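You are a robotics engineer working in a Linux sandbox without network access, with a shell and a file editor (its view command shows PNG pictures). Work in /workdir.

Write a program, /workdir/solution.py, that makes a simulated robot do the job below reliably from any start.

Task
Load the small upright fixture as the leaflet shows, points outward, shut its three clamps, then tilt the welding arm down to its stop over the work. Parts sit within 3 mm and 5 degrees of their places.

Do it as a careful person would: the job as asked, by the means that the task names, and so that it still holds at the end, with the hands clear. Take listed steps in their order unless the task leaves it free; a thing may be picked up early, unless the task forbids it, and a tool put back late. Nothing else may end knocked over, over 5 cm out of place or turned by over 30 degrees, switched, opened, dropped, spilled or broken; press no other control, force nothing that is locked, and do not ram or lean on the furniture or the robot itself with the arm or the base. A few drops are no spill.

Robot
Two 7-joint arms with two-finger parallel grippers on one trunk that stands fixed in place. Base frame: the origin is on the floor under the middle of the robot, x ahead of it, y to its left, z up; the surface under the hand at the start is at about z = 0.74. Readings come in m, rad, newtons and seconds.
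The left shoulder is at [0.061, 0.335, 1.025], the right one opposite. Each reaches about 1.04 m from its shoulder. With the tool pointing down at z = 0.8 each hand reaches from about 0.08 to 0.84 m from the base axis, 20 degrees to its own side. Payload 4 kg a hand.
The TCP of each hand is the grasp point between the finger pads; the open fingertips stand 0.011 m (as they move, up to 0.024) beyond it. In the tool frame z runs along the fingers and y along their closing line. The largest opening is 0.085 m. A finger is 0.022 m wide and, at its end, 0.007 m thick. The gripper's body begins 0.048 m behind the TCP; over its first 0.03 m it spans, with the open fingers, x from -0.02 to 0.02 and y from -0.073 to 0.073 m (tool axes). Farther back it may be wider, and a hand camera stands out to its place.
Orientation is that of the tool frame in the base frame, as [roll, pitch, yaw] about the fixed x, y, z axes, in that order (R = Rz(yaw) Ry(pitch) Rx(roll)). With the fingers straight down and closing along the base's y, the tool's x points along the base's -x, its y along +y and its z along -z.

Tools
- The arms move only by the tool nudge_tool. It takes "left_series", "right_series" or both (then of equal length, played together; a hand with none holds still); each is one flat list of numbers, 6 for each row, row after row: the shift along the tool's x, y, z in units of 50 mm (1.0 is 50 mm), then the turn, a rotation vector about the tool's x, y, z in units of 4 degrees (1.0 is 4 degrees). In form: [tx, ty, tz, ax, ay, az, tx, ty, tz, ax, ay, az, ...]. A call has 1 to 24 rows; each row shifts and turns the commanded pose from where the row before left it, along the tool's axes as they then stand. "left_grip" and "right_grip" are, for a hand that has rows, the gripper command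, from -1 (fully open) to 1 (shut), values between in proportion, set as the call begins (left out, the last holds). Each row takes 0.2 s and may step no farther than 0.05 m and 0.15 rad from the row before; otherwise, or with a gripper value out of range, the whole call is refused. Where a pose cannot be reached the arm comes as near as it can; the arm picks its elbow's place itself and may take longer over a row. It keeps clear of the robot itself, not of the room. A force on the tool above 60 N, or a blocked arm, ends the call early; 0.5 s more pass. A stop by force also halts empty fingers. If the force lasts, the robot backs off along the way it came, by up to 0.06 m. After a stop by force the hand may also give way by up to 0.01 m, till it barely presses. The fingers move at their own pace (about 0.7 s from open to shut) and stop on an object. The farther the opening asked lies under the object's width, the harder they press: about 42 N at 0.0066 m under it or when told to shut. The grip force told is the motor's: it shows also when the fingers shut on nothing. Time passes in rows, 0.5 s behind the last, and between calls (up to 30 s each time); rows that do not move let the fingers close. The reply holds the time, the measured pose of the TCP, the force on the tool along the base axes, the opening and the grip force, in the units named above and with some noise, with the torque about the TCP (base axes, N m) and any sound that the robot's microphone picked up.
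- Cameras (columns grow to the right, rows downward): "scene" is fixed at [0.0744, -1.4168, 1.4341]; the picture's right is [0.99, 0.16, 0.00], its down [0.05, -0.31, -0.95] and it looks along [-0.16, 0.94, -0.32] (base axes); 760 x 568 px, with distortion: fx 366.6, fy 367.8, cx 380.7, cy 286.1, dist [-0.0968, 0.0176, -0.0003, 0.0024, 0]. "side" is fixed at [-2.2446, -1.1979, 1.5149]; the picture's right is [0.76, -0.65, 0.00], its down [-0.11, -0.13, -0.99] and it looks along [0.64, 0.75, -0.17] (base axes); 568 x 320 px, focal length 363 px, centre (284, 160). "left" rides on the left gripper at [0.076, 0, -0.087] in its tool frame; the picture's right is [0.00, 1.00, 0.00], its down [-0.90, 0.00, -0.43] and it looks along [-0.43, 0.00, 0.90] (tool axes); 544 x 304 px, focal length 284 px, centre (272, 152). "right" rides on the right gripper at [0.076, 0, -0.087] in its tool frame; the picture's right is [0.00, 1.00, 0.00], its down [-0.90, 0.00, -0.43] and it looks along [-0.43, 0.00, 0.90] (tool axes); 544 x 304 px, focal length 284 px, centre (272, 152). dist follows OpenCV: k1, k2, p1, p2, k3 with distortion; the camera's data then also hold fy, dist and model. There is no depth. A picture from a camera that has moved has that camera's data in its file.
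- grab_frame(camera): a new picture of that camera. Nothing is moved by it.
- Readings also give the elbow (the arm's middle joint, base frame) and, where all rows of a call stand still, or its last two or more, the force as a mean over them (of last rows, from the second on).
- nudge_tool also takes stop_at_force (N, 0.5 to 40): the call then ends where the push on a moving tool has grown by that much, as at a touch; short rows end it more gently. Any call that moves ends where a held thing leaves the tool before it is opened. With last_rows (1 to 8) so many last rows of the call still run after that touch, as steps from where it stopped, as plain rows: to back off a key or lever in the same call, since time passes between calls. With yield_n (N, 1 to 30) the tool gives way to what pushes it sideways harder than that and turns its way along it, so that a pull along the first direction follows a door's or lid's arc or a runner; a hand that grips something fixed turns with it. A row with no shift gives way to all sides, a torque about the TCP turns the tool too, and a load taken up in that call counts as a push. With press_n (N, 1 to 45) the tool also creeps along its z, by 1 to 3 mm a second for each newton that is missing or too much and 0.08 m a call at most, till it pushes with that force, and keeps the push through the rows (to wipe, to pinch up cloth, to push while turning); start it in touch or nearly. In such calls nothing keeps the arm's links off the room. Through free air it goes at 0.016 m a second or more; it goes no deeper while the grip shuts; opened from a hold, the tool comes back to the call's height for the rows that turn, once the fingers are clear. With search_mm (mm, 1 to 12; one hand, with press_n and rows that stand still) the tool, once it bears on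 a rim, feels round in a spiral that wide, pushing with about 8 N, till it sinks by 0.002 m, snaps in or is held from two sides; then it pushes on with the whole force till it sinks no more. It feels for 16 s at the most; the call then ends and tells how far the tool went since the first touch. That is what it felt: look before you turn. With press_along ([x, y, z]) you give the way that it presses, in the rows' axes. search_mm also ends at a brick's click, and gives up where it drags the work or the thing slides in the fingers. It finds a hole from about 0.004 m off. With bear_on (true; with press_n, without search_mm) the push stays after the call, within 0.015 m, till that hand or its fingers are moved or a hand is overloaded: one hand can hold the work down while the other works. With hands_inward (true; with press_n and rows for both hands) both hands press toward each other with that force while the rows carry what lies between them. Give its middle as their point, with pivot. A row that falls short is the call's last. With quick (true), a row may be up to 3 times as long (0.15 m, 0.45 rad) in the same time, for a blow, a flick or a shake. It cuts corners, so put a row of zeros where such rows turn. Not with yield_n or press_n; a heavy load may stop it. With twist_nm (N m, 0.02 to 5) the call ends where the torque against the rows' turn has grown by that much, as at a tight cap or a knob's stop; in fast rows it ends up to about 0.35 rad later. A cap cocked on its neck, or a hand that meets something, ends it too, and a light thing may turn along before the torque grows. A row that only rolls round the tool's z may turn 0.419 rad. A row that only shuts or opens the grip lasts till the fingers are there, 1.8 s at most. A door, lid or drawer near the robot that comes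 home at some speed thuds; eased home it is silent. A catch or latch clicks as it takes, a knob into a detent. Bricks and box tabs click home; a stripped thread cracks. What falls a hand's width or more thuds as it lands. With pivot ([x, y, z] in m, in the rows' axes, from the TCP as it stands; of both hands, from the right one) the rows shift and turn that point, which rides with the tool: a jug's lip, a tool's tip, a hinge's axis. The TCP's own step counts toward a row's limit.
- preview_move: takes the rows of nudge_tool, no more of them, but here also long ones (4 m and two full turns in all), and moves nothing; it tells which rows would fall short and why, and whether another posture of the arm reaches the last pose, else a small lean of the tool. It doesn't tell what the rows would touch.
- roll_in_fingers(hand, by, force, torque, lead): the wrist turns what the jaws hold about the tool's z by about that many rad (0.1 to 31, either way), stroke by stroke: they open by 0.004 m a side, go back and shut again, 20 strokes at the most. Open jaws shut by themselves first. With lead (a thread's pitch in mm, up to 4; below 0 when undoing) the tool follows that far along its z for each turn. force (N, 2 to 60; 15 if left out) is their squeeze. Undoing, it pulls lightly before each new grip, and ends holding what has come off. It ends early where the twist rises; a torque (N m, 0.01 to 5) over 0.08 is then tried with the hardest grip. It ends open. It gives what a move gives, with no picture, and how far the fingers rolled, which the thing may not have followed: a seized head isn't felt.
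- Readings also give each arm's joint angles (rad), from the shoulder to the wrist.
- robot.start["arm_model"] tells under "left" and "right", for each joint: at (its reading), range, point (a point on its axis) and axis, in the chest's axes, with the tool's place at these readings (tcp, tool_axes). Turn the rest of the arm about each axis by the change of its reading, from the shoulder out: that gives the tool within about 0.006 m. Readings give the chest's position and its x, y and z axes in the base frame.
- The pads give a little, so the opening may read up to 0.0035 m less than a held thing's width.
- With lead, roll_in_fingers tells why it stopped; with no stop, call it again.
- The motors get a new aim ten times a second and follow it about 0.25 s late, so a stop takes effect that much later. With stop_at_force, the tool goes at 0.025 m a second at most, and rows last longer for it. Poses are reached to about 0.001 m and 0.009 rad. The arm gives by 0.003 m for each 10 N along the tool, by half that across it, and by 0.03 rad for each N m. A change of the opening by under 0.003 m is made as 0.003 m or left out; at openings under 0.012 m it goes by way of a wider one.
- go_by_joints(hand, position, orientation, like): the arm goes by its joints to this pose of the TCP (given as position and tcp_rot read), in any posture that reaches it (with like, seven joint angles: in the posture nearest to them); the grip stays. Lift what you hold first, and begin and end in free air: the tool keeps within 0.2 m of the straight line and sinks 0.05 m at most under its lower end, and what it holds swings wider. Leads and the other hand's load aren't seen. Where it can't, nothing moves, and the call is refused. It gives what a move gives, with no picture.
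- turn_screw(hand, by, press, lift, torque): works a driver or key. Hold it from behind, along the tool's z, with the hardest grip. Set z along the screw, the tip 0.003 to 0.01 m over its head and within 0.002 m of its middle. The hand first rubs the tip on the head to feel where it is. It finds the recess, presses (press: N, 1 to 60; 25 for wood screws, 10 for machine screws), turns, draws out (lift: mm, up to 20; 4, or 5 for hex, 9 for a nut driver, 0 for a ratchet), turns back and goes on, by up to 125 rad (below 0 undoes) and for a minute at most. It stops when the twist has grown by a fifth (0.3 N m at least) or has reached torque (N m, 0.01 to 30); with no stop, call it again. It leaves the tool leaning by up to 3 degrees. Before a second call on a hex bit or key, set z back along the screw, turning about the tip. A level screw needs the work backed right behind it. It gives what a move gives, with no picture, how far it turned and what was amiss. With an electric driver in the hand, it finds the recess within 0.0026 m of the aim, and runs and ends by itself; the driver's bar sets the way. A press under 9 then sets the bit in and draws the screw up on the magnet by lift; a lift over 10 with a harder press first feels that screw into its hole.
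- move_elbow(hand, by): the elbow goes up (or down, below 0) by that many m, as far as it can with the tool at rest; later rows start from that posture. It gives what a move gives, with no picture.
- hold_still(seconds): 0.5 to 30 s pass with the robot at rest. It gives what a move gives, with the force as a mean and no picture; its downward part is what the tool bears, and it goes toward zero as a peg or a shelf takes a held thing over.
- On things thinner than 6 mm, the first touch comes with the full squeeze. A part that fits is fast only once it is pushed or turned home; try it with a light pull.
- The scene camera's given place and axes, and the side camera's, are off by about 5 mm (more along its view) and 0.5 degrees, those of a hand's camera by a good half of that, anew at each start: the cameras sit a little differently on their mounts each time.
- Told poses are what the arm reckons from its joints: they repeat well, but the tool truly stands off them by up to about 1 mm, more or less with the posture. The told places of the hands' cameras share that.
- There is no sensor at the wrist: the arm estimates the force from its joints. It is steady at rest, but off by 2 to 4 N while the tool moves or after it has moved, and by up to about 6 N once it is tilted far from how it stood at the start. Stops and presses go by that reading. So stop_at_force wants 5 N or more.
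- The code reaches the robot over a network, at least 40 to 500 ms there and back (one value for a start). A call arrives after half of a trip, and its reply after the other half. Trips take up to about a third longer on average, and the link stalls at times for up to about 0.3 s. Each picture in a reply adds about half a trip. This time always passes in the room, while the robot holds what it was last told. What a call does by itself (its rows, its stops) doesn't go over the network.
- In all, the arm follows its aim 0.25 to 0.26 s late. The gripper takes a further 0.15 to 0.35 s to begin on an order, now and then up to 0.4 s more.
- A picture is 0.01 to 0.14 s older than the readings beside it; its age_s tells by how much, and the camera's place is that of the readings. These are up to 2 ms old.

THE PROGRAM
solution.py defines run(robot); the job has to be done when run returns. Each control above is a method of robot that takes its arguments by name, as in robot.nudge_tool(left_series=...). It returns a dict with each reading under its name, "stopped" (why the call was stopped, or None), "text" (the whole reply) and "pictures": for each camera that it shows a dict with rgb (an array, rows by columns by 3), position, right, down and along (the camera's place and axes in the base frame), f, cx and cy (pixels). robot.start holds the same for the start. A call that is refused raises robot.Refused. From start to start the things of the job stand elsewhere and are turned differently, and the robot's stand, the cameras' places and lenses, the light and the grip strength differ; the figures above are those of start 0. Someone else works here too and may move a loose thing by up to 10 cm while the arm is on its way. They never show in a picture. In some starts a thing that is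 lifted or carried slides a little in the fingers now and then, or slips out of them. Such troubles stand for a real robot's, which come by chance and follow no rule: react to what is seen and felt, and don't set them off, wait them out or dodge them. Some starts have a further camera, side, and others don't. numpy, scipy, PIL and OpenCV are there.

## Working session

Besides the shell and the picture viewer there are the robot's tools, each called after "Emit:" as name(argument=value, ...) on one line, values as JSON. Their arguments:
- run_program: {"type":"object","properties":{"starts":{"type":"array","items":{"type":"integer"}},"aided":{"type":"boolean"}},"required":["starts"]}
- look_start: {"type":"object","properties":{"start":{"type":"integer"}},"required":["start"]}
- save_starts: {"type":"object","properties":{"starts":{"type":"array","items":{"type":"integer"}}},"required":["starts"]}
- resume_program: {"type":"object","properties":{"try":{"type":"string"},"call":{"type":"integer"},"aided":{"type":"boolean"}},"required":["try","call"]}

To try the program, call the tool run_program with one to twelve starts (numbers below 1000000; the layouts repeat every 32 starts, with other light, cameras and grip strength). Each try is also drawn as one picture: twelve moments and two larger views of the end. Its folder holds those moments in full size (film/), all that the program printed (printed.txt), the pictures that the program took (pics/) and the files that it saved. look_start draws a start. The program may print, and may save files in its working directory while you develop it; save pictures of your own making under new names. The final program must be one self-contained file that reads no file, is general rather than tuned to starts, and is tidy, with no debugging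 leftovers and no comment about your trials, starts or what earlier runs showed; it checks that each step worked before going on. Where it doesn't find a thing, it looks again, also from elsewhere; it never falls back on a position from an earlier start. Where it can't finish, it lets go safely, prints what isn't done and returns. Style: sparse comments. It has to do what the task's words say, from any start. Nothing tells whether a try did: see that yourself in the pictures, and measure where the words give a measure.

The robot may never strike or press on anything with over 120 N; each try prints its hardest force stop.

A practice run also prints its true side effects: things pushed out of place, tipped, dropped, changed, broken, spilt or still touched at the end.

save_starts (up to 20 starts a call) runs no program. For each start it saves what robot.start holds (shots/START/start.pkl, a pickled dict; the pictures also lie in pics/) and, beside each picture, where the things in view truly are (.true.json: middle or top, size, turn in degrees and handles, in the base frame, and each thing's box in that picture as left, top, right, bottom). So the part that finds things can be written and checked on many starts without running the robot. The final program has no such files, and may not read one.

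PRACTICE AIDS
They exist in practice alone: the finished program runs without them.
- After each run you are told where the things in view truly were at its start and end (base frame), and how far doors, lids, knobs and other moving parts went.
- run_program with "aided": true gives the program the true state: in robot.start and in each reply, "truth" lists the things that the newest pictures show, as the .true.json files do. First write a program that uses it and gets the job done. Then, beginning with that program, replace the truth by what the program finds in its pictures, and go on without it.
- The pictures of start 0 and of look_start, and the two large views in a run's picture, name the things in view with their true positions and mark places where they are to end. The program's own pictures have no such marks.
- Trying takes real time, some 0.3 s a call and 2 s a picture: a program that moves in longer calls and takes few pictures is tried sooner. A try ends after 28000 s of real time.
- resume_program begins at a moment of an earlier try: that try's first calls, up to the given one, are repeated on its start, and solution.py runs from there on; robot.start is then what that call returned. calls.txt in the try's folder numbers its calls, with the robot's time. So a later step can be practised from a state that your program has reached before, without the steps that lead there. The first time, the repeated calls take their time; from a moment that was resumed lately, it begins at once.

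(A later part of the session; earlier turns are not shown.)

Emit:
run_program(starts=[33,36,37,38,39,40,41,42,43,44,45,46], aided=true)

```text
start 33: the program ran to its end; ended at 941 s after 397 calls; force stops 0; side effects: none; picture: runs/017_start33/film.png
truly, at the start (base frame, m): spigot foot middle [0.351, -0.346, 0.751], turned 37.0 degrees; pointed upright middle [0.358, 0.114, 0.752], turned -87.0 degrees; spigot foot middle [0.556, -0.221, 0.751], turned 10.0 degrees; pointed upright middle [0.366, 0.191, 0.752], turned -103.0 degrees; short cross tube middle [0.283, 0.012, 0.75], turned -98.0 degrees; left fixture clamp plunger middle [0.386, 0.023, 0.892], slid to 0.0121 (shut -0.001, open 0.014); right fixture clamp plunger middle [0.386, -0.212, 0.892], slid to 0.0121 (shut -0.001, open 0.014); left fixture clamp lever middle [0.345, 0.039, 0.892], turned to 98.0 degrees (shut 0.0, open 98.0); right fixture clamp lever middle [0.345, -0.229, 0.892], turned to 98.0 degrees (shut 0.0, open 98.0); welding arm middle [0.509, -0.087, 0.932], turned to 0.0 degrees (shut 0.0, open 50.0); middle fixture clamp lever middle [0.326, -0.095, 0.862], turned to 98.0 degrees (shut 0.0, open 98.0); star nut middle [0.485, 0.28, 0.751], turned -90.0 degrees; clamp bridge middle [0.365, 0.288, 0.748], turned -90.0 degrees; middle fixture clamp plunger middle [0.342, -0.095, 0.822], slid to 0.0121 (shut -0.001, open 0.014); star nut middle [0.485, 0.345, 0.751], turned -90.0 degrees; leaflet middle [0.744, -0.095, 1.013], turned -90.0 degrees
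truly, at the end (base frame, m): spigot foot middle [0.385, -0.019, 0.781], turned -90.0 degrees; pointed upright middle [0.385, -0.17, 0.869], turned 90.0 degrees; spigot foot middle [0.385, -0.17, 0.781], turned 90.0 degrees; pointed upright middle [0.384, -0.02, 0.869], turned -90.0 degrees; short cross tube middle [0.382, -0.094, 0.82], turned -90.0 degrees; locating peg middle [0.305, 0.735, 0.772], turned -90.0 degrees; locating peg middle [0.353, 0.735, 0.772], turned -90.0 degrees
truly, parts that move: left fixture clamp plunger slides from -1 (shut) to 14 (open) mm: 12.1 at the start, 0 to 12.1 on the way, 0 at the end; right fixture clamp plunger slides from -1 (shut) to 14 (open) mm: 12.1 at the start, 0 to 12.1 on the way, 0 at the end; left fixture clamp lever turns from 0 (shut) to 98 (open) degrees: 98 at the start, -0 to 98 on the way, -0 at the end; right fixture clamp lever turns from 0 (shut) to 98 (open) degrees: 98 at the start, -0 to 98 on the way, -0 at the end; welding arm turns from 0 (shut) to 50 (open) degrees: 0 at the start, 0 to 50 on the way, 50 at the end; middle fixture clamp lever turns from 0 (shut) to 98 (open) degrees: 98 at the start, -0 to 98 on the way, -0 at the end; middle fixture clamp plunger slides from -1 (shut) to 14 (open) mm: 12.1 at the start, 0 to 12.1 on the way, 0 at the end
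The fixture is loaded and clamped, the welding arm is down.

start 36: the program ran to its end; ended at 844 s after 371 calls; force stops 0; side effects: none; picture: runs/017_start36/film.png
truly, at the start (base frame, m): spigot foot middle [0.606, -0.154, 0.751], turned 120.0 degrees; pointed upright middle [0.362, 0.179, 0.752], turned -90.0 degrees; spigot foot middle [0.301, -0.263, 0.751], turned -168.0 degrees; pointed upright middle [0.372, 0.245, 0.752], turned -99.0 degrees; short cross tube middle [0.5, 0.133, 0.75], turned 102.0 degrees; right fixture clamp plunger middle [0.386, -0.163, 0.892], slid to 0.0121 (shut -0.001, open 0.014); right fixture clamp lever middle [0.345, -0.179, 0.892], turned to 98.0 degrees (shut 0.0, open 98.0); welding arm middle [0.509, -0.037, 0.932], turned to 0.0 degrees (shut 0.0, open 50.0); middle fixture clamp lever middle [0.326, -0.045, 0.862], turned to 98.0 degrees (shut 0.0, open 98.0); left fixture clamp plunger middle [0.386, 0.073, 0.892], slid to 0.0121 (shut -0.001, open 0.014); left fixture clamp lever middle [0.345, 0.089, 0.892], turned to 98.0 degrees (shut 0.0, open 98.0); middle fixture clamp plunger middle [0.342, -0.045, 0.822], slid to 0.0121 (shut -0.001, open 0.014); leaflet middle [0.744, -0.045, 1.013], turned -90.0 degrees; star nut middle [0.485, 0.33, 0.751], turned -90.0 degrees; clamp bridge middle [0.365, 0.338, 0.748], turned -90.0 degrees; star nut middle [0.485, 0.395, 0.751], turned -90.0 degrees
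truly, at the end (base frame, m): spigot foot middle [0.385, 0.03, 0.781], turned 90.0 degrees; pointed upright middle [0.385, -0.12, 0.868], turned 90.0 degrees; spigot foot middle [0.385, -0.12, 0.781], turned -90.0 degrees; pointed upright middle [0.385, 0.03, 0.869], turned -90.0 degrees; short cross tube middle [0.382, -0.045, 0.82], turned 90.0 degrees; locating peg middle [0.305, 0.785, 0.772], turned -90.0 degrees
truly, parts that move: right fixture clamp plunger slides from -1 (shut) to 14 (open) mm: 12.1 at the start, 0 to 12.1 on the way, 0 at the end; right fixture clamp lever turns from 0 (shut) to 98 (open) degrees: 98 at the start, -0 to 98 on the way, -0 at the end; welding arm turns from 0 (shut) to 50 (open) degrees: 0 at the start, 0 to 50 on the way, 50 at the end; middle fixture clamp lever turns from 0 (shut) to 98 (open) degrees: 98 at the start, -0 to 98 on the way, -0 at the end; left fixture clamp plunger slides from -1 (shut) to 14 (open) mm: 12.1 at the start, 0 to 12.1 on the way, 0 at the end; left fixture clamp lever turns from 0 (shut) to 98 (open) degrees: 98 at the start, -0 to 98 on the way, -0 at the end; middle fixture clamp plunger slides from -1 (shut) to 14 (open) mm: 12.1 at the start, 0 to 12.1 on the way, 0 at the end
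load the right foot: the foot is not where it was
The fixture is loaded and clamped, the welding arm is down.

start 37: the program ran to its end; ended at 943 s after 444 calls; force stops 0; side effects: none; picture: runs/017_start37/film.png
truly, at the start (base frame, m): spigot foot middle [0.377, -0.25, 0.751], turned -27.0 degrees; pointed upright middle [0.497, 0.128, 0.752], turned -90.0 degrees; spigot foot middle [0.675, -0.32, 0.751], turned -111.0 degrees; pointed upright middle [0.439, 0.215, 0.752], turned -92.0 degrees; short cross tube middle [0.381, -0.011, 0.75], turned -99.0 degrees; right fixture clamp plunger middle [0.486, -0.212, 0.892], slid to 0.0121 (shut -0.001, open 0.014); right fixture clamp lever middle [0.445, -0.229, 0.892], turned to 98.0 degrees (shut 0.0, open 98.0); welding arm middle [0.609, -0.087, 0.932], turned to 0.0 degrees (shut 0.0, open 50.0); middle fixture clamp lever middle [0.426, -0.095, 0.862], turned to 98.0 degrees (shut 0.0, open 98.0); middle fixture clamp plunger middle [0.442, -0.095, 0.822], slid to 0.0121 (shut -0.001, open 0.014); left fixture clamp lever middle [0.445, 0.039, 0.892], turned to 98.0 degrees (shut 0.0, open 98.0); left fixture clamp plunger middle [0.486, 0.023, 0.892], slid to 0.0121 (shut -0.001, open 0.014); leaflet middle [0.844, -0.095, 1.013], turned -90.0 degrees
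truly, at the end (base frame, m): spigot foot middle [0.485, -0.17, 0.781], turned 0.0 degrees; pointed upright middle [0.485, -0.17, 0.869], turned 90.0 degrees; spigot foot middle [0.485, -0.019, 0.781], turned -90.0 degrees; pointed upright middle [0.484, -0.02, 0.869], turned -90.0 degrees; short cross tube middle [0.482, -0.096, 0.82], turned -90.0 degrees
truly, parts that move: right fixture clamp plunger slides from -1 (shut) to 14 (open) mm: 12.1 at the start, 0 to 12.1 on the way, 0 at the end; right fixture clamp lever turns from 0 (shut) to 98 (open) degrees: 98 at the start, -0 to 98 on the way, -0 at the end; welding arm turns from 0 (shut) to 50 (open) degrees: 0 at the start, 0 to 50 on the way, 50 at the end; middle fixture clamp lever turns from 0 (shut) to 98 (open) degrees: 98 at the start, -0 to 98 on the way, -0 at the end; middle fixture clamp plunger slides from -1 (shut) to 14 (open) mm: 12.1 at the start, 0 to 12.1 on the way, 0 at the end; left fixture clamp lever turns from 0 (shut) to 98 (open) degrees: 98 at the start, -0 to 98 on the way, -0 at the end; left fixture clamp plunger slides from -1 (shut) to 14 (open) mm: 12.1 at the start, 0 to 12.1 on the way, 0 at the end
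load the left foot: the foot is not where it was
The fixture is loaded and clamped, the welding arm is down.

start 38: the program ran to its end; ended at 799 s after 370 calls; force stops 0; side effects: none; picture: runs/017_start38/film.png
truly, at the start (base frame, m): spigot foot middle [0.622, -0.158, 0.751], turned 115.0 degrees; pointed upright middle [0.48, 0.215, 0.752], turned -99.0 degrees; spigot foot middle [0.385, -0.1, 0.751], turned 46.0 degrees; pointed upright middle [0.453, 0.319, 0.752], turned -104.0 degrees; short cross tube middle [0.387, 0.097, 0.75], turned 127.0 degrees; right fixture clamp lever middle [0.445, -0.129, 0.892], turned to 98.0 degrees (shut 0.0, open 98.0); right fixture clamp plunger middle [0.486, -0.112, 0.892], slid to 0.0121 (shut -0.001, open 0.014); left fixture clamp lever middle [0.445, 0.139, 0.892], turned to 98.0 degrees (shut 0.0, open 98.0); left fixture clamp plunger middle [0.486, 0.123, 0.892], slid to 0.0121 (shut -0.001, open 0.014); welding arm middle [0.609, 0.013, 0.932], turned to 0.0 degrees (shut 0.0, open 50.0); middle fixture clamp lever middle [0.426, 0.005, 0.862], turned to 98.0 degrees (shut 0.0, open 98.0); middle fixture clamp plunger middle [0.442, 0.005, 0.822], slid to 0.0121 (shut -0.001, open 0.014); clamp bridge middle [0.465, 0.388, 0.748], turned -90.0 degrees; clamp bridge middle [0.465, 0.445, 0.748], turned -90.0 degrees; star nut middle [0.585, 0.38, 0.751], turned -90.0 degrees; leaflet middle [0.844, 0.005, 1.013], turned -90.0 degrees
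truly, at the end (base frame, m): spigot foot middle [0.484, 0.081, 0.781], turned 0.0 degrees; pointed upright middle [0.485, -0.07, 0.869], turned 90.0 degrees; spigot foot middle [0.485, -0.07, 0.781], turned 0.0 degrees; pointed upright middle [0.484, 0.08, 0.869], turned -90.0 degrees; short cross tube middle [0.482, 0.006, 0.82], turned 91.0 degrees
truly, parts that move: right fixture clamp lever turns from 0 (shut) to 98 (open) degrees: 98 at the start, -0 to 98 on the way, -0 at the end; right fixture clamp plunger slides from -1 (shut) to 14 (open) mm: 12.1 at the start, 0 to 12.1 on the way, 0 at the end; left fixture clamp lever turns from 0 (shut) to 98 (open) degrees: 98 at the start, -0 to 98 on the way, -0 at the end; left fixture clamp plunger slides from -1 (shut) to 14 (open) mm: 12.1 at the start, 0 to 12.1 on the way, 0 at the end; welding arm turns from 0 (shut) to 50 (open) degrees: 0 at the start, 0 to 50 on the way, 50 at the end; middle fixture clamp lever turns from 0 (shut) to 98 (open) degrees: 98 at the start, -0 to 98 on the way, -0 at the end; middle fixture clamp plunger slides from -1 (shut) to 14 (open) mm: 12.1 at the start, 0 to 12.1 on the way, 0 at the end
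The fixture is loaded and clamped, the welding arm is down.

start 39: the program ran to its end; ended at 891 s after 387 calls; force stops 0; side effects: none; picture: runs/017_start39/film.png
truly, at the start (base frame, m): spigot foot middle [0.264, -0.021, 0.751], turned -35.0 degrees; pointed upright middle [0.349, 0.196, 0.752], turned -92.0 degrees; spigot foot middle [0.3, -0.126, 0.751], turned -163.0 degrees; pointed upright middle [0.395, 0.26, 0.752], turned -100.0 degrees; short cross tube middle [0.282, 0.089, 0.75], turned 60.0 degrees; welding arm middle [0.509, -0.037, 0.932], turned to 0.0 degrees (shut 0.0, open 50.0); right fixture clamp plunger middle [0.386, -0.162, 0.892], slid to 0.0121 (shut -0.001, open 0.014); left fixture clamp plunger middle [0.386, 0.073, 0.892], slid to 0.0121 (shut -0.001, open 0.014); right fixture clamp lever middle [0.345, -0.179, 0.892], turned to 98.0 degrees (shut 0.0, open 98.0); middle fixture clamp lever middle [0.326, -0.045, 0.862], turned to 98.0 degrees (shut 0.0, open 98.0); left fixture clamp lever middle [0.345, 0.089, 0.892], turned to 98.0 degrees (shut 0.0, open 98.0); middle fixture clamp plunger middle [0.342, -0.045, 0.822], slid to 0.0121 (shut -0.001, open 0.014); leaflet middle [0.744, -0.045, 1.013], turned -90.0 degrees; clamp bridge middle [0.365, 0.338, 0.748], turned -90.0 degrees; star nut middle [0.485, 0.33, 0.751], turned -90.0 degrees
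truly, at the end (base frame, m): spigot foot middle [0.385, 0.031, 0.781], turned 0.0 degrees; pointed upright middle [0.385, -0.12, 0.868], turned 91.0 degrees; spigot foot middle [0.385, -0.12, 0.781], turned -180.0 degrees; pointed upright middle [0.385, 0.03, 0.869], turned -90.0 degrees; short cross tube middle [0.382, -0.045, 0.82], turned 90.0 degrees
truly, parts that move: welding arm turns from 0 (shut) to 50 (open) degrees: 0 at the start, 0 to 50 on the way, 50 at the end; right fixture clamp plunger slides from -1 (shut) to 14 (open) mm: 12.1 at the start, 0 to 12.1 on the way, 0 at the end; left fixture clamp plunger slides from -1 (shut) to 14 (open) mm: 12.1 at the start, 0 to 12.1 on the way, 0 at the end; right fixture clamp lever turns from 0 (shut) to 98 (open) degrees: 98 at the start, -0 to 98 on the way, -0 at the end; middle fixture clamp lever turns from 0 (shut) to 98 (open) degrees: 98 at the start, -0 to 98 on the way, -0 at the end; left fixture clamp lever turns from 0 (shut) to 98 (open) degrees: 98 at the start, -0 to 98 on the way, -0 at the end; middle fixture clamp plunger slides from -1 (shut) to 14 (open) mm: 12.1 at the start, 0 to 12.1 on the way, 0 at the end
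load the left foot: the foot is not where it was
The fixture is loaded and clamped, the welding arm is down.

start 40: the program ran to its end; ended at 1172 s after 527 calls; force stops 0; side effects: none; picture: runs/017_start40/film.png
truly, at the start (base frame, m): spigot foot middle [0.284, -0.188, 0.751], turned -113.0 degrees; pointed upright middle [0.658, 0.086, 0.752], turned -140.0 degrees; spigot foot middle [0.416, -0.284, 0.751], turned 38.0 degrees; pointed upright middle [0.814, 0.049, 0.752], turned -123.0 degrees; short cross tube middle [0.441, -0.011, 0.75], turned -122.0 degrees; right fixture clamp plunger middle [0.441, -0.176, 0.892], slid to 0.0121 (shut -0.001, open 0.014); right fixture clamp lever middle [0.401, -0.159, 0.892], turned to 98.0 degrees (shut 0.0, open 98.0); welding arm middle [0.617, -0.174, 0.932], turned to 0.0 degrees (shut 0.0, open 50.0); middle fixture clamp lever middle [0.482, -0.05, 0.862], turned to 98.0 degrees (shut 0.0, open 98.0); middle fixture clamp plunger middle [0.493, -0.062, 0.822], slid to 0.0121 (shut -0.001, open 0.014); left fixture clamp lever middle [0.59, 0.031, 0.892], turned to 98.0 degrees (shut 0.0, open 98.0); left fixture clamp plunger middle [0.607, -0.009, 0.892], slid to 0.0121 (shut -0.001, open 0.014); leaflet middle [0.777, -0.346, 1.013], turned -135.0 degrees
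truly, at the end (base frame, m): spigot foot middle [0.576, -0.038, 0.781], turned -45.0 degrees; pointed upright middle [0.47, -0.145, 0.868], turned 45.0 degrees; spigot foot middle [0.47, -0.145, 0.781], turned 45.0 degrees; pointed upright middle [0.576, -0.038, 0.869], turned -135.0 degrees; short cross tube middle [0.522, -0.09, 0.82], turned -135.0 degrees
truly, parts that move: right fixture clamp plunger slides from -1 (shut) to 14 (open) mm: 12.1 at the start, 0 to 12.1 on the way, 0 at the end; right fixture clamp lever turns from 0 (shut) to 98 (open) degrees: 98 at the start, -0 to 98 on the way, -0 at the end; welding arm turns from 0 (shut) to 50 (open) degrees: 0 at the start, 0 to 50 on the way, 50 at the end; middle fixture clamp lever turns from 0 (shut) to 98 (open) degrees: 98 at the start, -0 to 98 on the way, -0 at the end; middle fixture clamp plunger slides from -1 (shut) to 14 (open) mm: 12.1 at the start, 0 to 12.1 on the way, 0 at the end; left fixture clamp lever turns from 0 (shut) to 98 (open) degrees: 98 at the start, -0 to 98 on the way, -0 at the end; left fixture clamp plunger slides from -1 (shut) to 14 (open) mm: 12.1 at the start, 0 to 12.1 on the way, 0 at the end
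load the left foot: the foot slipped out
load the left foot: the foot is not where it was
load the left upright: the upright slipped out
The fixture is loaded and clamped, the welding arm is down.

start 41: the program ran to its end; ended at 874 s after 384 calls; force stops 0; side effects: none; picture: runs/017_start41/film.png
truly, at the start (base frame, m): spigot foot middle [0.586, -0.287, 0.751], turned -175.0 degrees; pointed upright middle [0.694, 0.131, 0.752], turned -126.0 degrees; spigot foot middle [0.471, -0.089, 0.751], turned -172.0 degrees; pointed upright middle [0.6, 0.242, 0.752], turned -85.0 degrees; short cross tube middle [0.515, 0.035, 0.75], turned -96.0 degrees; right fixture clamp lever middle [0.545, -0.179, 0.892], turned to 98.0 degrees (shut 0.0, open 98.0); left fixture clamp lever middle [0.545, 0.089, 0.892], turned to 98.0 degrees (shut 0.0, open 98.0); right fixture clamp plunger middle [0.586, -0.163, 0.892], slid to 0.0121 (shut -0.001, open 0.014); left fixture clamp plunger middle [0.586, 0.073, 0.892], slid to 0.0121 (shut -0.001, open 0.014); middle fixture clamp lever middle [0.526, -0.045, 0.862], turned to 98.0 degrees (shut 0.0, open 98.0); middle fixture clamp plunger middle [0.542, -0.045, 0.822], slid to 0.0121 (shut -0.001, open 0.014); welding arm middle [0.709, -0.037, 0.932], turned to 0.0 degrees (shut 0.0, open 50.0); clamp bridge middle [0.565, 0.338, 0.748], turned -90.0 degrees; clamp bridge middle [0.565, 0.395, 0.748], turned -90.0 degrees
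truly, at the end (base frame, m): spigot foot middle [0.585, 0.03, 0.781], turned 180.0 degrees; pointed upright middle [0.585, -0.12, 0.868], turned 90.0 degrees; spigot foot middle [0.585, -0.12, 0.781], turned -180.0 degrees; pointed upright middle [0.585, 0.03, 0.869], turned -90.0 degrees; short cross tube middle [0.582, -0.044, 0.82], turned -90.0 degrees
truly, parts that move: right fixture clamp lever turns from 0 (shut) to 98 (open) degrees: 98 at the start, -0 to 98 on the way, -0 at the end; left fixture clamp lever turns from 0 (shut) to 98 (open) degrees: 98 at the start, -0 to 98 on the way, -0 at the end; right fixture clamp plunger slides from -1 (shut) to 14 (open) mm: 12.1 at the start, 0 to 12.1 on the way, 0 at the end; left fixture clamp plunger slides from -1 (shut) to 14 (open) mm: 12.1 at the start, 0 to 12.1 on the way, 0 at the end; middle fixture clamp lever turns from 0 (shut) to 98 (open) degrees: 98 at the start, -0 to 98 on the way, -0 at the end; middle fixture clamp plunger slides from -1 (shut) to 14 (open) mm: 12.1 at the start, -0 to 12.1 on the way, 0 at the end; welding arm turns from 0 (shut) to 50 (open) degrees: 0 at the start, 0 to 50 on the way, 50 at the end
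load the left upright: the upright is not where it was
The fixture is loaded and clamped, the welding arm is down.

start 42: the program ran to its end; ended at 1031 s after 441 calls; force stops 0; side effects: none; picture: runs/017_start42/film.png
truly, at the start (base frame, m): spigot foot middle [0.719, -0.169, 0.751], turned -80.0 degrees; pointed upright middle [0.552, 0.189, 0.752], turned -83.0 degrees; spigot foot middle [0.513, -0.278, 0.751], turned -100.0 degrees; pointed upright middle [0.49, 0.267, 0.752], turned -79.0 degrees; short cross tube middle [0.445, -0.114, 0.75], turned -71.0 degrees; left fixture clamp lever middle [0.495, 0.089, 0.892], turned to 98.0 degrees (shut 0.0, open 98.0); left fixture clamp plunger middle [0.536, 0.073, 0.892], slid to 0.0121 (shut -0.001, open 0.014); right fixture clamp lever middle [0.495, -0.179, 0.892], turned to 98.0 degrees (shut 0.0, open 98.0); right fixture clamp plunger middle [0.536, -0.163, 0.892], slid to 0.0121 (shut -0.001, open 0.014); middle fixture clamp lever middle [0.476, -0.045, 0.862], turned to 98.0 degrees (shut 0.0, open 98.0); middle fixture clamp plunger middle [0.492, -0.045, 0.822], slid to 0.0121 (shut -0.001, open 0.014); welding arm middle [0.659, -0.037, 0.932], turned to 0.0 degrees (shut 0.0, open 50.0); clamp bridge middle [0.515, 0.338, 0.748], turned -90.0 degrees; clamp bridge middle [0.515, 0.395, 0.748], turned -90.0 degrees; star nut middle [0.635, 0.33, 0.751], turned -90.0 degrees; star nut middle [0.635, 0.395, 0.751], turned -90.0 degrees
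truly, at the end (base frame, m): spigot foot middle [0.535, 0.03, 0.781], turned 0.0 degrees; pointed upright middle [0.534, -0.12, 0.869], turned 90.0 degrees; spigot foot middle [0.535, -0.12, 0.781], turned -90.0 degrees; pointed upright middle [0.535, 0.03, 0.869], turned -90.0 degrees; short cross tube middle [0.532, -0.045, 0.82], turned -90.0 degrees
truly, parts that move: left fixture clamp lever turns from 0 (shut) to 98 (open) degrees: 98 at the start, -0 to 98 on the way, -0 at the end; left fixture clamp plunger slides from -1 (shut) to 14 (open) mm: 12.1 at the start, 0 to 12.1 on the way, 0 at the end; right fixture clamp lever turns from 0 (shut) to 98 (open) degrees: 98 at the start, -0 to 98 on the way, -0 at the end; right fixture clamp plunger slides from -1 (shut) to 14 (open) mm: 12.1 at the start, 0 to 12.1 on the way, 0 at the end; middle fixture clamp lever turns from 0 (shut) to 98 (open) degrees: 98 at the start, -0 to 98 on the way, -0 at the end; middle fixture clamp plunger slides from -1 (shut) to 14 (open) mm: 12.1 at the start, 0 to 12.1 on the way, 0 at the end; welding arm turns from 0 (shut) to 50 (open) degrees: 0 at the start, 0 to 50 on the way, 50 at the end
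The fixture is loaded and clamped, the welding arm is down.

start 43: the program ran to its end; ended at 1298 s after 578 calls; force stops 0; side effects: none; picture: runs/017_start43/film.png
truly, at the start (base frame, m): spigot foot middle [0.491, -0.139, 0.751], turned -8.0 degrees; pointed upright middle [0.39, 0.18, 0.752], turned -80.0 degrees; spigot foot middle [0.499, -0.272, 0.751], turned -71.0 degrees; pointed upright middle [0.466, 0.27, 0.752], turned -82.0 degrees; short cross tube middle [0.283, 0.031, 0.75], turned -62.0 degrees; right fixture clamp lever middle [0.345, -0.179, 0.892], turned to 98.0 degrees (shut 0.0, open 98.0); left fixture clamp lever middle [0.345, 0.089, 0.892], turned to 98.0 degrees (shut 0.0, open 98.0); left fixture clamp plunger middle [0.386, 0.073, 0.892], slid to 0.0121 (shut -0.001, open 0.014); welding arm middle [0.509, -0.037, 0.932], turned to 0.0 degrees (shut 0.0, open 50.0); middle fixture clamp lever middle [0.326, -0.045, 0.862], turned to 98.0 degrees (shut 0.0, open 98.0); leaflet middle [0.744, -0.045, 1.013], turned -90.0 degrees; middle fixture clamp plunger middle [0.342, -0.045, 0.822], slid to 0.0121 (shut -0.001, open 0.014); star nut middle [0.485, 0.33, 0.751], turned -90.0 degrees; clamp bridge middle [0.365, 0.338, 0.748], turned -90.0 degrees; clamp bridge middle [0.365, 0.395, 0.748], turned -90.0 degrees; star nut middle [0.485, 0.395, 0.751], turned -90.0 degrees
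truly, at the end (base frame, m): spigot foot middle [0.384, 0.031, 0.781], turned -90.0 degrees; pointed upright middle [0.384, -0.12, 0.869], turned 91.0 degrees; spigot foot middle [0.385, -0.12, 0.781], turned -90.0 degrees; pointed upright middle [0.384, 0.03, 0.869], turned -90.0 degrees; short cross tube middle [0.382, -0.045, 0.82], turned -90.0 degrees; locating peg middle [0.305, 0.785, 0.772], turned -90.0 degrees
truly, parts that move: right fixture clamp lever turns from 0 (shut) to 98 (open) degrees: 98 at the start, -0 to 98 on the way, -0 at the end; left fixture clamp lever turns from 0 (shut) to 98 (open) degrees: 98 at the start, -0 to 98 on the way, -0 at the end; left fixture clamp plunger slides from -1 (shut) to 14 (open) mm: 12.1 at the start, 0 to 12.1 on the way, 0 at the end; welding arm turns from 0 (shut) to 50 (open) degrees: 0 at the start, 0 to 50 on the way, 50 at the end; middle fixture clamp lever turns from 0 (shut) to 98 (open) degrees: 98 at the start, -0 to 98 on the way, -0 at the end; middle fixture clamp plunger slides from -1 (shut) to 14 (open) mm: 12.1 at the start, 0 to 12.1 on the way, 0 at the end; right fixture clamp plunger slides from -1 (shut) to 14 (open) mm: 12.1 at the start, 0 to 12.1 on the way, 0 at the end
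load the left foot: the foot had to be set down
load the right upright: the upright is not where it was
The fixture is loaded and clamped, the welding arm is down.

start 44: the program ran to its end; ended at 782 s after 362 calls; force stops 0; side effects: none; picture: runs/017_start44/film.png
truly, at the start (base frame, m): spigot foot middle [0.336, -0.132, 0.751], turned 35.0 degrees; pointed upright middle [0.511, 0.222, 0.752], turned -104.0 degrees; spigot foot middle [0.472, -0.239, 0.751], turned -12.0 degrees; pointed upright middle [0.422, 0.32, 0.752], turned -83.0 degrees; short cross tube middle [0.342, 0.129, 0.75], turned 81.0 degrees; right fixture clamp plunger middle [0.436, -0.113, 0.892], slid to 0.0121 (shut -0.001, open 0.014); right fixture clamp lever middle [0.395, -0.129, 0.892], turned to 98.0 degrees (shut 0.0, open 98.0); welding arm middle [0.559, 0.013, 0.932], turned to 0.0 degrees (shut 0.0, open 50.0); left fixture clamp plunger middle [0.436, 0.123, 0.892], slid to 0.0121 (shut -0.001, open 0.014); left fixture clamp lever middle [0.395, 0.139, 0.892], turned to 98.0 degrees (shut 0.0, open 98.0); middle fixture clamp lever middle [0.376, 0.005, 0.862], turned to 98.0 degrees (shut 0.0, open 98.0); middle fixture clamp plunger middle [0.392, 0.005, 0.822], slid to 0.0121 (shut -0.001, open 0.014); star nut middle [0.535, 0.38, 0.751], turned -90.0 degrees; clamp bridge middle [0.415, 0.388, 0.748], turned -90.0 degrees; leaflet middle [0.794, 0.005, 1.013], turned -90.0 degrees; star nut middle [0.535, 0.445, 0.751], turned -90.0 degrees
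truly, at the end (base frame, m): spigot foot middle [0.435, -0.07, 0.781], turned 90.0 degrees; pointed upright middle [0.434, -0.07, 0.869], turned 90.0 degrees; spigot foot middle [0.435, 0.08, 0.781], turned 0.0 degrees; pointed upright middle [0.435, 0.08, 0.869], turned -90.0 degrees; short cross tube middle [0.432, 0.005, 0.82], turned 90.0 degrees
truly, parts that move: right fixture clamp plunger slides from -1 (shut) to 14 (open) mm: 12.1 at the start, 0 to 12.1 on the way, 0 at the end; right fixture clamp lever turns from 0 (shut) to 98 (open) degrees: 98 at the start, -0 to 98 on the way, -0 at the end; welding arm turns from 0 (shut) to 50 (open) degrees: 0 at the start, 0 to 50 on the way, 50 at the end; left fixture clamp plunger slides from -1 (shut) to 14 (open) mm: 12.1 at the start, 0 to 12.1 on the way, 0 at the end; left fixture clamp lever turns from 0 (shut) to 98 (open) degrees: 98 at the start, -0 to 98 on the way, -0 at the end; middle fixture clamp lever turns from 0 (shut) to 98 (open) degrees: 98 at the start, -0 to 98 on the way, -0 at the end; middle fixture clamp plunger slides from -1 (shut) to 14 (open) mm: 12.1 at the start, 0 to 12.1 on the way, 0 at the end
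The fixture is loaded and clamped, the welding arm is down.

start 45: the program ran to its end; ended at 898 s after 425 calls; force stops 0; side effects: none; picture: runs/017_start45/film.png
truly, at the start (base frame, m): spigot foot middle [0.325, -0.124, 0.751], turned 79.0 degrees; pointed upright middle [0.504, 0.179, 0.752], turned -93.0 degrees; spigot foot middle [0.374, -0.26, 0.751], turned -85.0 degrees; pointed upright middle [0.466, 0.234, 0.752], turned -92.0 degrees; short cross tube middle [0.341, 0.083, 0.75], turned -108.0 degrees; right fixture clamp plunger middle [0.436, -0.163, 0.892], slid to 0.0121 (shut -0.001, open 0.014); right fixture clamp lever middle [0.395, -0.179, 0.892], turned to 98.0 degrees (shut 0.0, open 98.0); welding arm middle [0.559, -0.037, 0.932], turned to 0.0 degrees (shut 0.0, open 50.0); left fixture clamp lever middle [0.395, 0.089, 0.892], turned to 98.0 degrees (shut 0.0, open 98.0); middle fixture clamp lever middle [0.376, -0.045, 0.862], turned to 98.0 degrees (shut 0.0, open 98.0); left fixture clamp plunger middle [0.436, 0.073, 0.892], slid to 0.0121 (shut -0.001, open 0.014); middle fixture clamp plunger middle [0.392, -0.045, 0.822], slid to 0.0121 (shut -0.001, open 0.014); leaflet middle [0.783, -0.049, 1.013], turned -91.0 degrees
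truly, at the end (base frame, m): spigot foot middle [0.435, -0.12, 0.781], turned -180.0 degrees; pointed upright middle [0.435, -0.12, 0.869], turned 90.0 degrees; spigot foot middle [0.435, 0.03, 0.781], turned -180.0 degrees; pointed upright middle [0.435, 0.03, 0.869], turned -90.0 degrees; short cross tube middle [0.432, -0.045, 0.82], turned -90.0 degrees
truly, parts that move: right fixture clamp plunger slides from -1 (shut) to 14 (open) mm: 12.1 at the start, 0 to 12.1 on the way, 0 at the end; right fixture clamp lever turns from 0 (shut) to 98 (open) degrees: 98 at the start, -0 to 98 on the way, -0 at the end; welding arm turns from 0 (shut) to 50 (open) degrees: 0 at the start, 0 to 50 on the way, 50 at the end; left fixture clamp lever turns from 0 (shut) to 98 (open) degrees: 98 at the start, -0 to 98 on the way, -0 at the end; middle fixture clamp lever turns from 0 (shut) to 98 (open) degrees: 98 at the start, -0 to 98 on the way, -0 at the end; left fixture clamp plunger slides from -1 (shut) to 14 (open) mm: 12.1 at the start, 0 to 12.1 on the way, 0 at the end; middle fixture clamp plunger slides from -1 (shut) to 14 (open) mm: 12.1 at the start, 0 to 12.1 on the way, 0 at the end
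load the left upright: the upright is not where it was
The fixture is loaded and clamped, the welding arm is down.

start 46: the program ran to its end; ended at 891 s after 393 calls; force stops 0; side effects: none; picture: runs/017_start46/film.png
truly, at the start (base frame, m): spigot foot middle [0.51, -0.276, 0.751], turned -16.0 degrees; pointed upright middle [0.543, 0.177, 0.752], turned -89.0 degrees; spigot foot middle [0.665, -0.108, 0.751], turned 6.0 degrees; pointed upright middle [0.564, 0.256, 0.752], turned -83.0 degrees; short cross tube middle [0.394, -0.251, 0.75], turned 92.0 degrees; right fixture clamp lever middle [0.445, -0.179, 0.892], turned to 98.0 degrees (shut 0.0, open 98.0); left fixture clamp lever middle [0.445, 0.089, 0.892], turned to 98.0 degrees (shut 0.0, open 98.0); right fixture clamp plunger middle [0.486, -0.162, 0.892], slid to 0.0121 (shut -0.001, open 0.014); left fixture clamp plunger middle [0.486, 0.073, 0.892], slid to 0.0121 (shut -0.001, open 0.014); middle fixture clamp lever middle [0.426, -0.045, 0.862], turned to 98.0 degrees (shut 0.0, open 98.0); welding arm middle [0.609, -0.037, 0.932], turned to 0.0 degrees (shut 0.0, open 50.0); middle fixture clamp plunger middle [0.442, -0.045, 0.822], slid to 0.0121 (shut -0.001, open 0.014); clamp bridge middle [0.465, 0.338, 0.748], turned -90.0 degrees; star nut middle [0.585, 0.33, 0.751], turned -90.0 degrees; clamp bridge middle [0.465, 0.395, 0.748], turned -90.0 degrees; leaflet middle [0.839, -0.043, 1.013], turned -89.0 degrees
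truly, at the end (base frame, m): spigot foot middle [0.485, -0.12, 0.781], turned 0.0 degrees; pointed upright middle [0.484, -0.12, 0.869], turned 90.0 degrees; spigot foot middle [0.485, 0.031, 0.781], turned 0.0 degrees; pointed upright middle [0.485, 0.03, 0.869], turned -90.0 degrees; short cross tube middle [0.482, -0.044, 0.82], turned 90.0 degrees
truly, parts that move: right fixture clamp lever turns from 0 (shut) to 98 (open) degrees: 98 at the start, -0 to 98 on the way, -0 at the end; left fixture clamp lever turns from 0 (shut) to 98 (open) degrees: 98 at the start, -0 to 98 on the way, -0 at the end; right fixture clamp plunger slides from -1 (shut) to 14 (open) mm: 12.1 at the start, 0 to 12.1 on the way, 0 at the end; left fixture clamp plunger slides from -1 (shut) to 14 (open) mm: 12.1 at the start, 0 to 12.1 on the way, 0 at the end; middle fixture clamp lever turns from 0 (shut) to 98 (open) degrees: 98 at the start, -0 to 98 on the way, -0 at the end; welding arm turns from 0 (shut) to 50 (open) degrees: 0 at the start, 0 to 50 on the way, 50 at the end; middle fixture clamp plunger slides from -1 (shut) to 14 (open) mm: 12.1 at the start, 0 to 12.1 on the way, 0 at the end
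The fixture is loaded and clamped, the welding arm is down.
```

```bash
cd /workdir; cat /tmp/tpush.txt | tail -30; ls runs | tail -15; wc -l dev/src/*.py
```

```text
0 cross tube [-61.   8.] 90 gap [5.]
4 foot [307. -61.] 120 gap [50.]
6 upright [-20. 256.] 166 gap [12.]
7 foot [-91.  -6.] 145 gap [10.]
7 upright [-26. 282.] 170 gap [8.]
10 upright [  5. 273.] 11 gap [9.]
11 upright [ 52. 273.] 10 gap [9.]
13 foot [-81.  -9.] 79 gap [5.]
13 upright [ 43. 311.] 177 gap [6.]
13 upright [ -1. 240.] 177 gap [14.]
17 upright [ 57. 335.] 177 gap [10.]
17 cross tube [-61.  51.] 91 gap [4.]
19 upright [-14. 254.] 12 gap [10.]
21 upright [ 29. 261.] 174 gap [10.]
{'foot': (264, 3), 'upright': (264, 9), 'cross tube': (132, 2)}
016_start35
016_start4
016_start6
017_start33
017_start36
017_start37
017_start38
017_start39
017_start40
017_start41
017_start42
017_start43
017_start44
017_start45
017_start46
   175 dev/src/10_geom.py
   105 dev/src/20_model.py
   126 dev/src/25_parts.py
   208 dev/src/30_arm.py
   250 dev/src/40_see.py
   340 dev/src/50_plan.py
   193 dev/src/60_watch.py
   227 dev/src/65_look.py
   442 dev/src/70_handle.py
   221 dev/src/80_job.py
  2287 total
```

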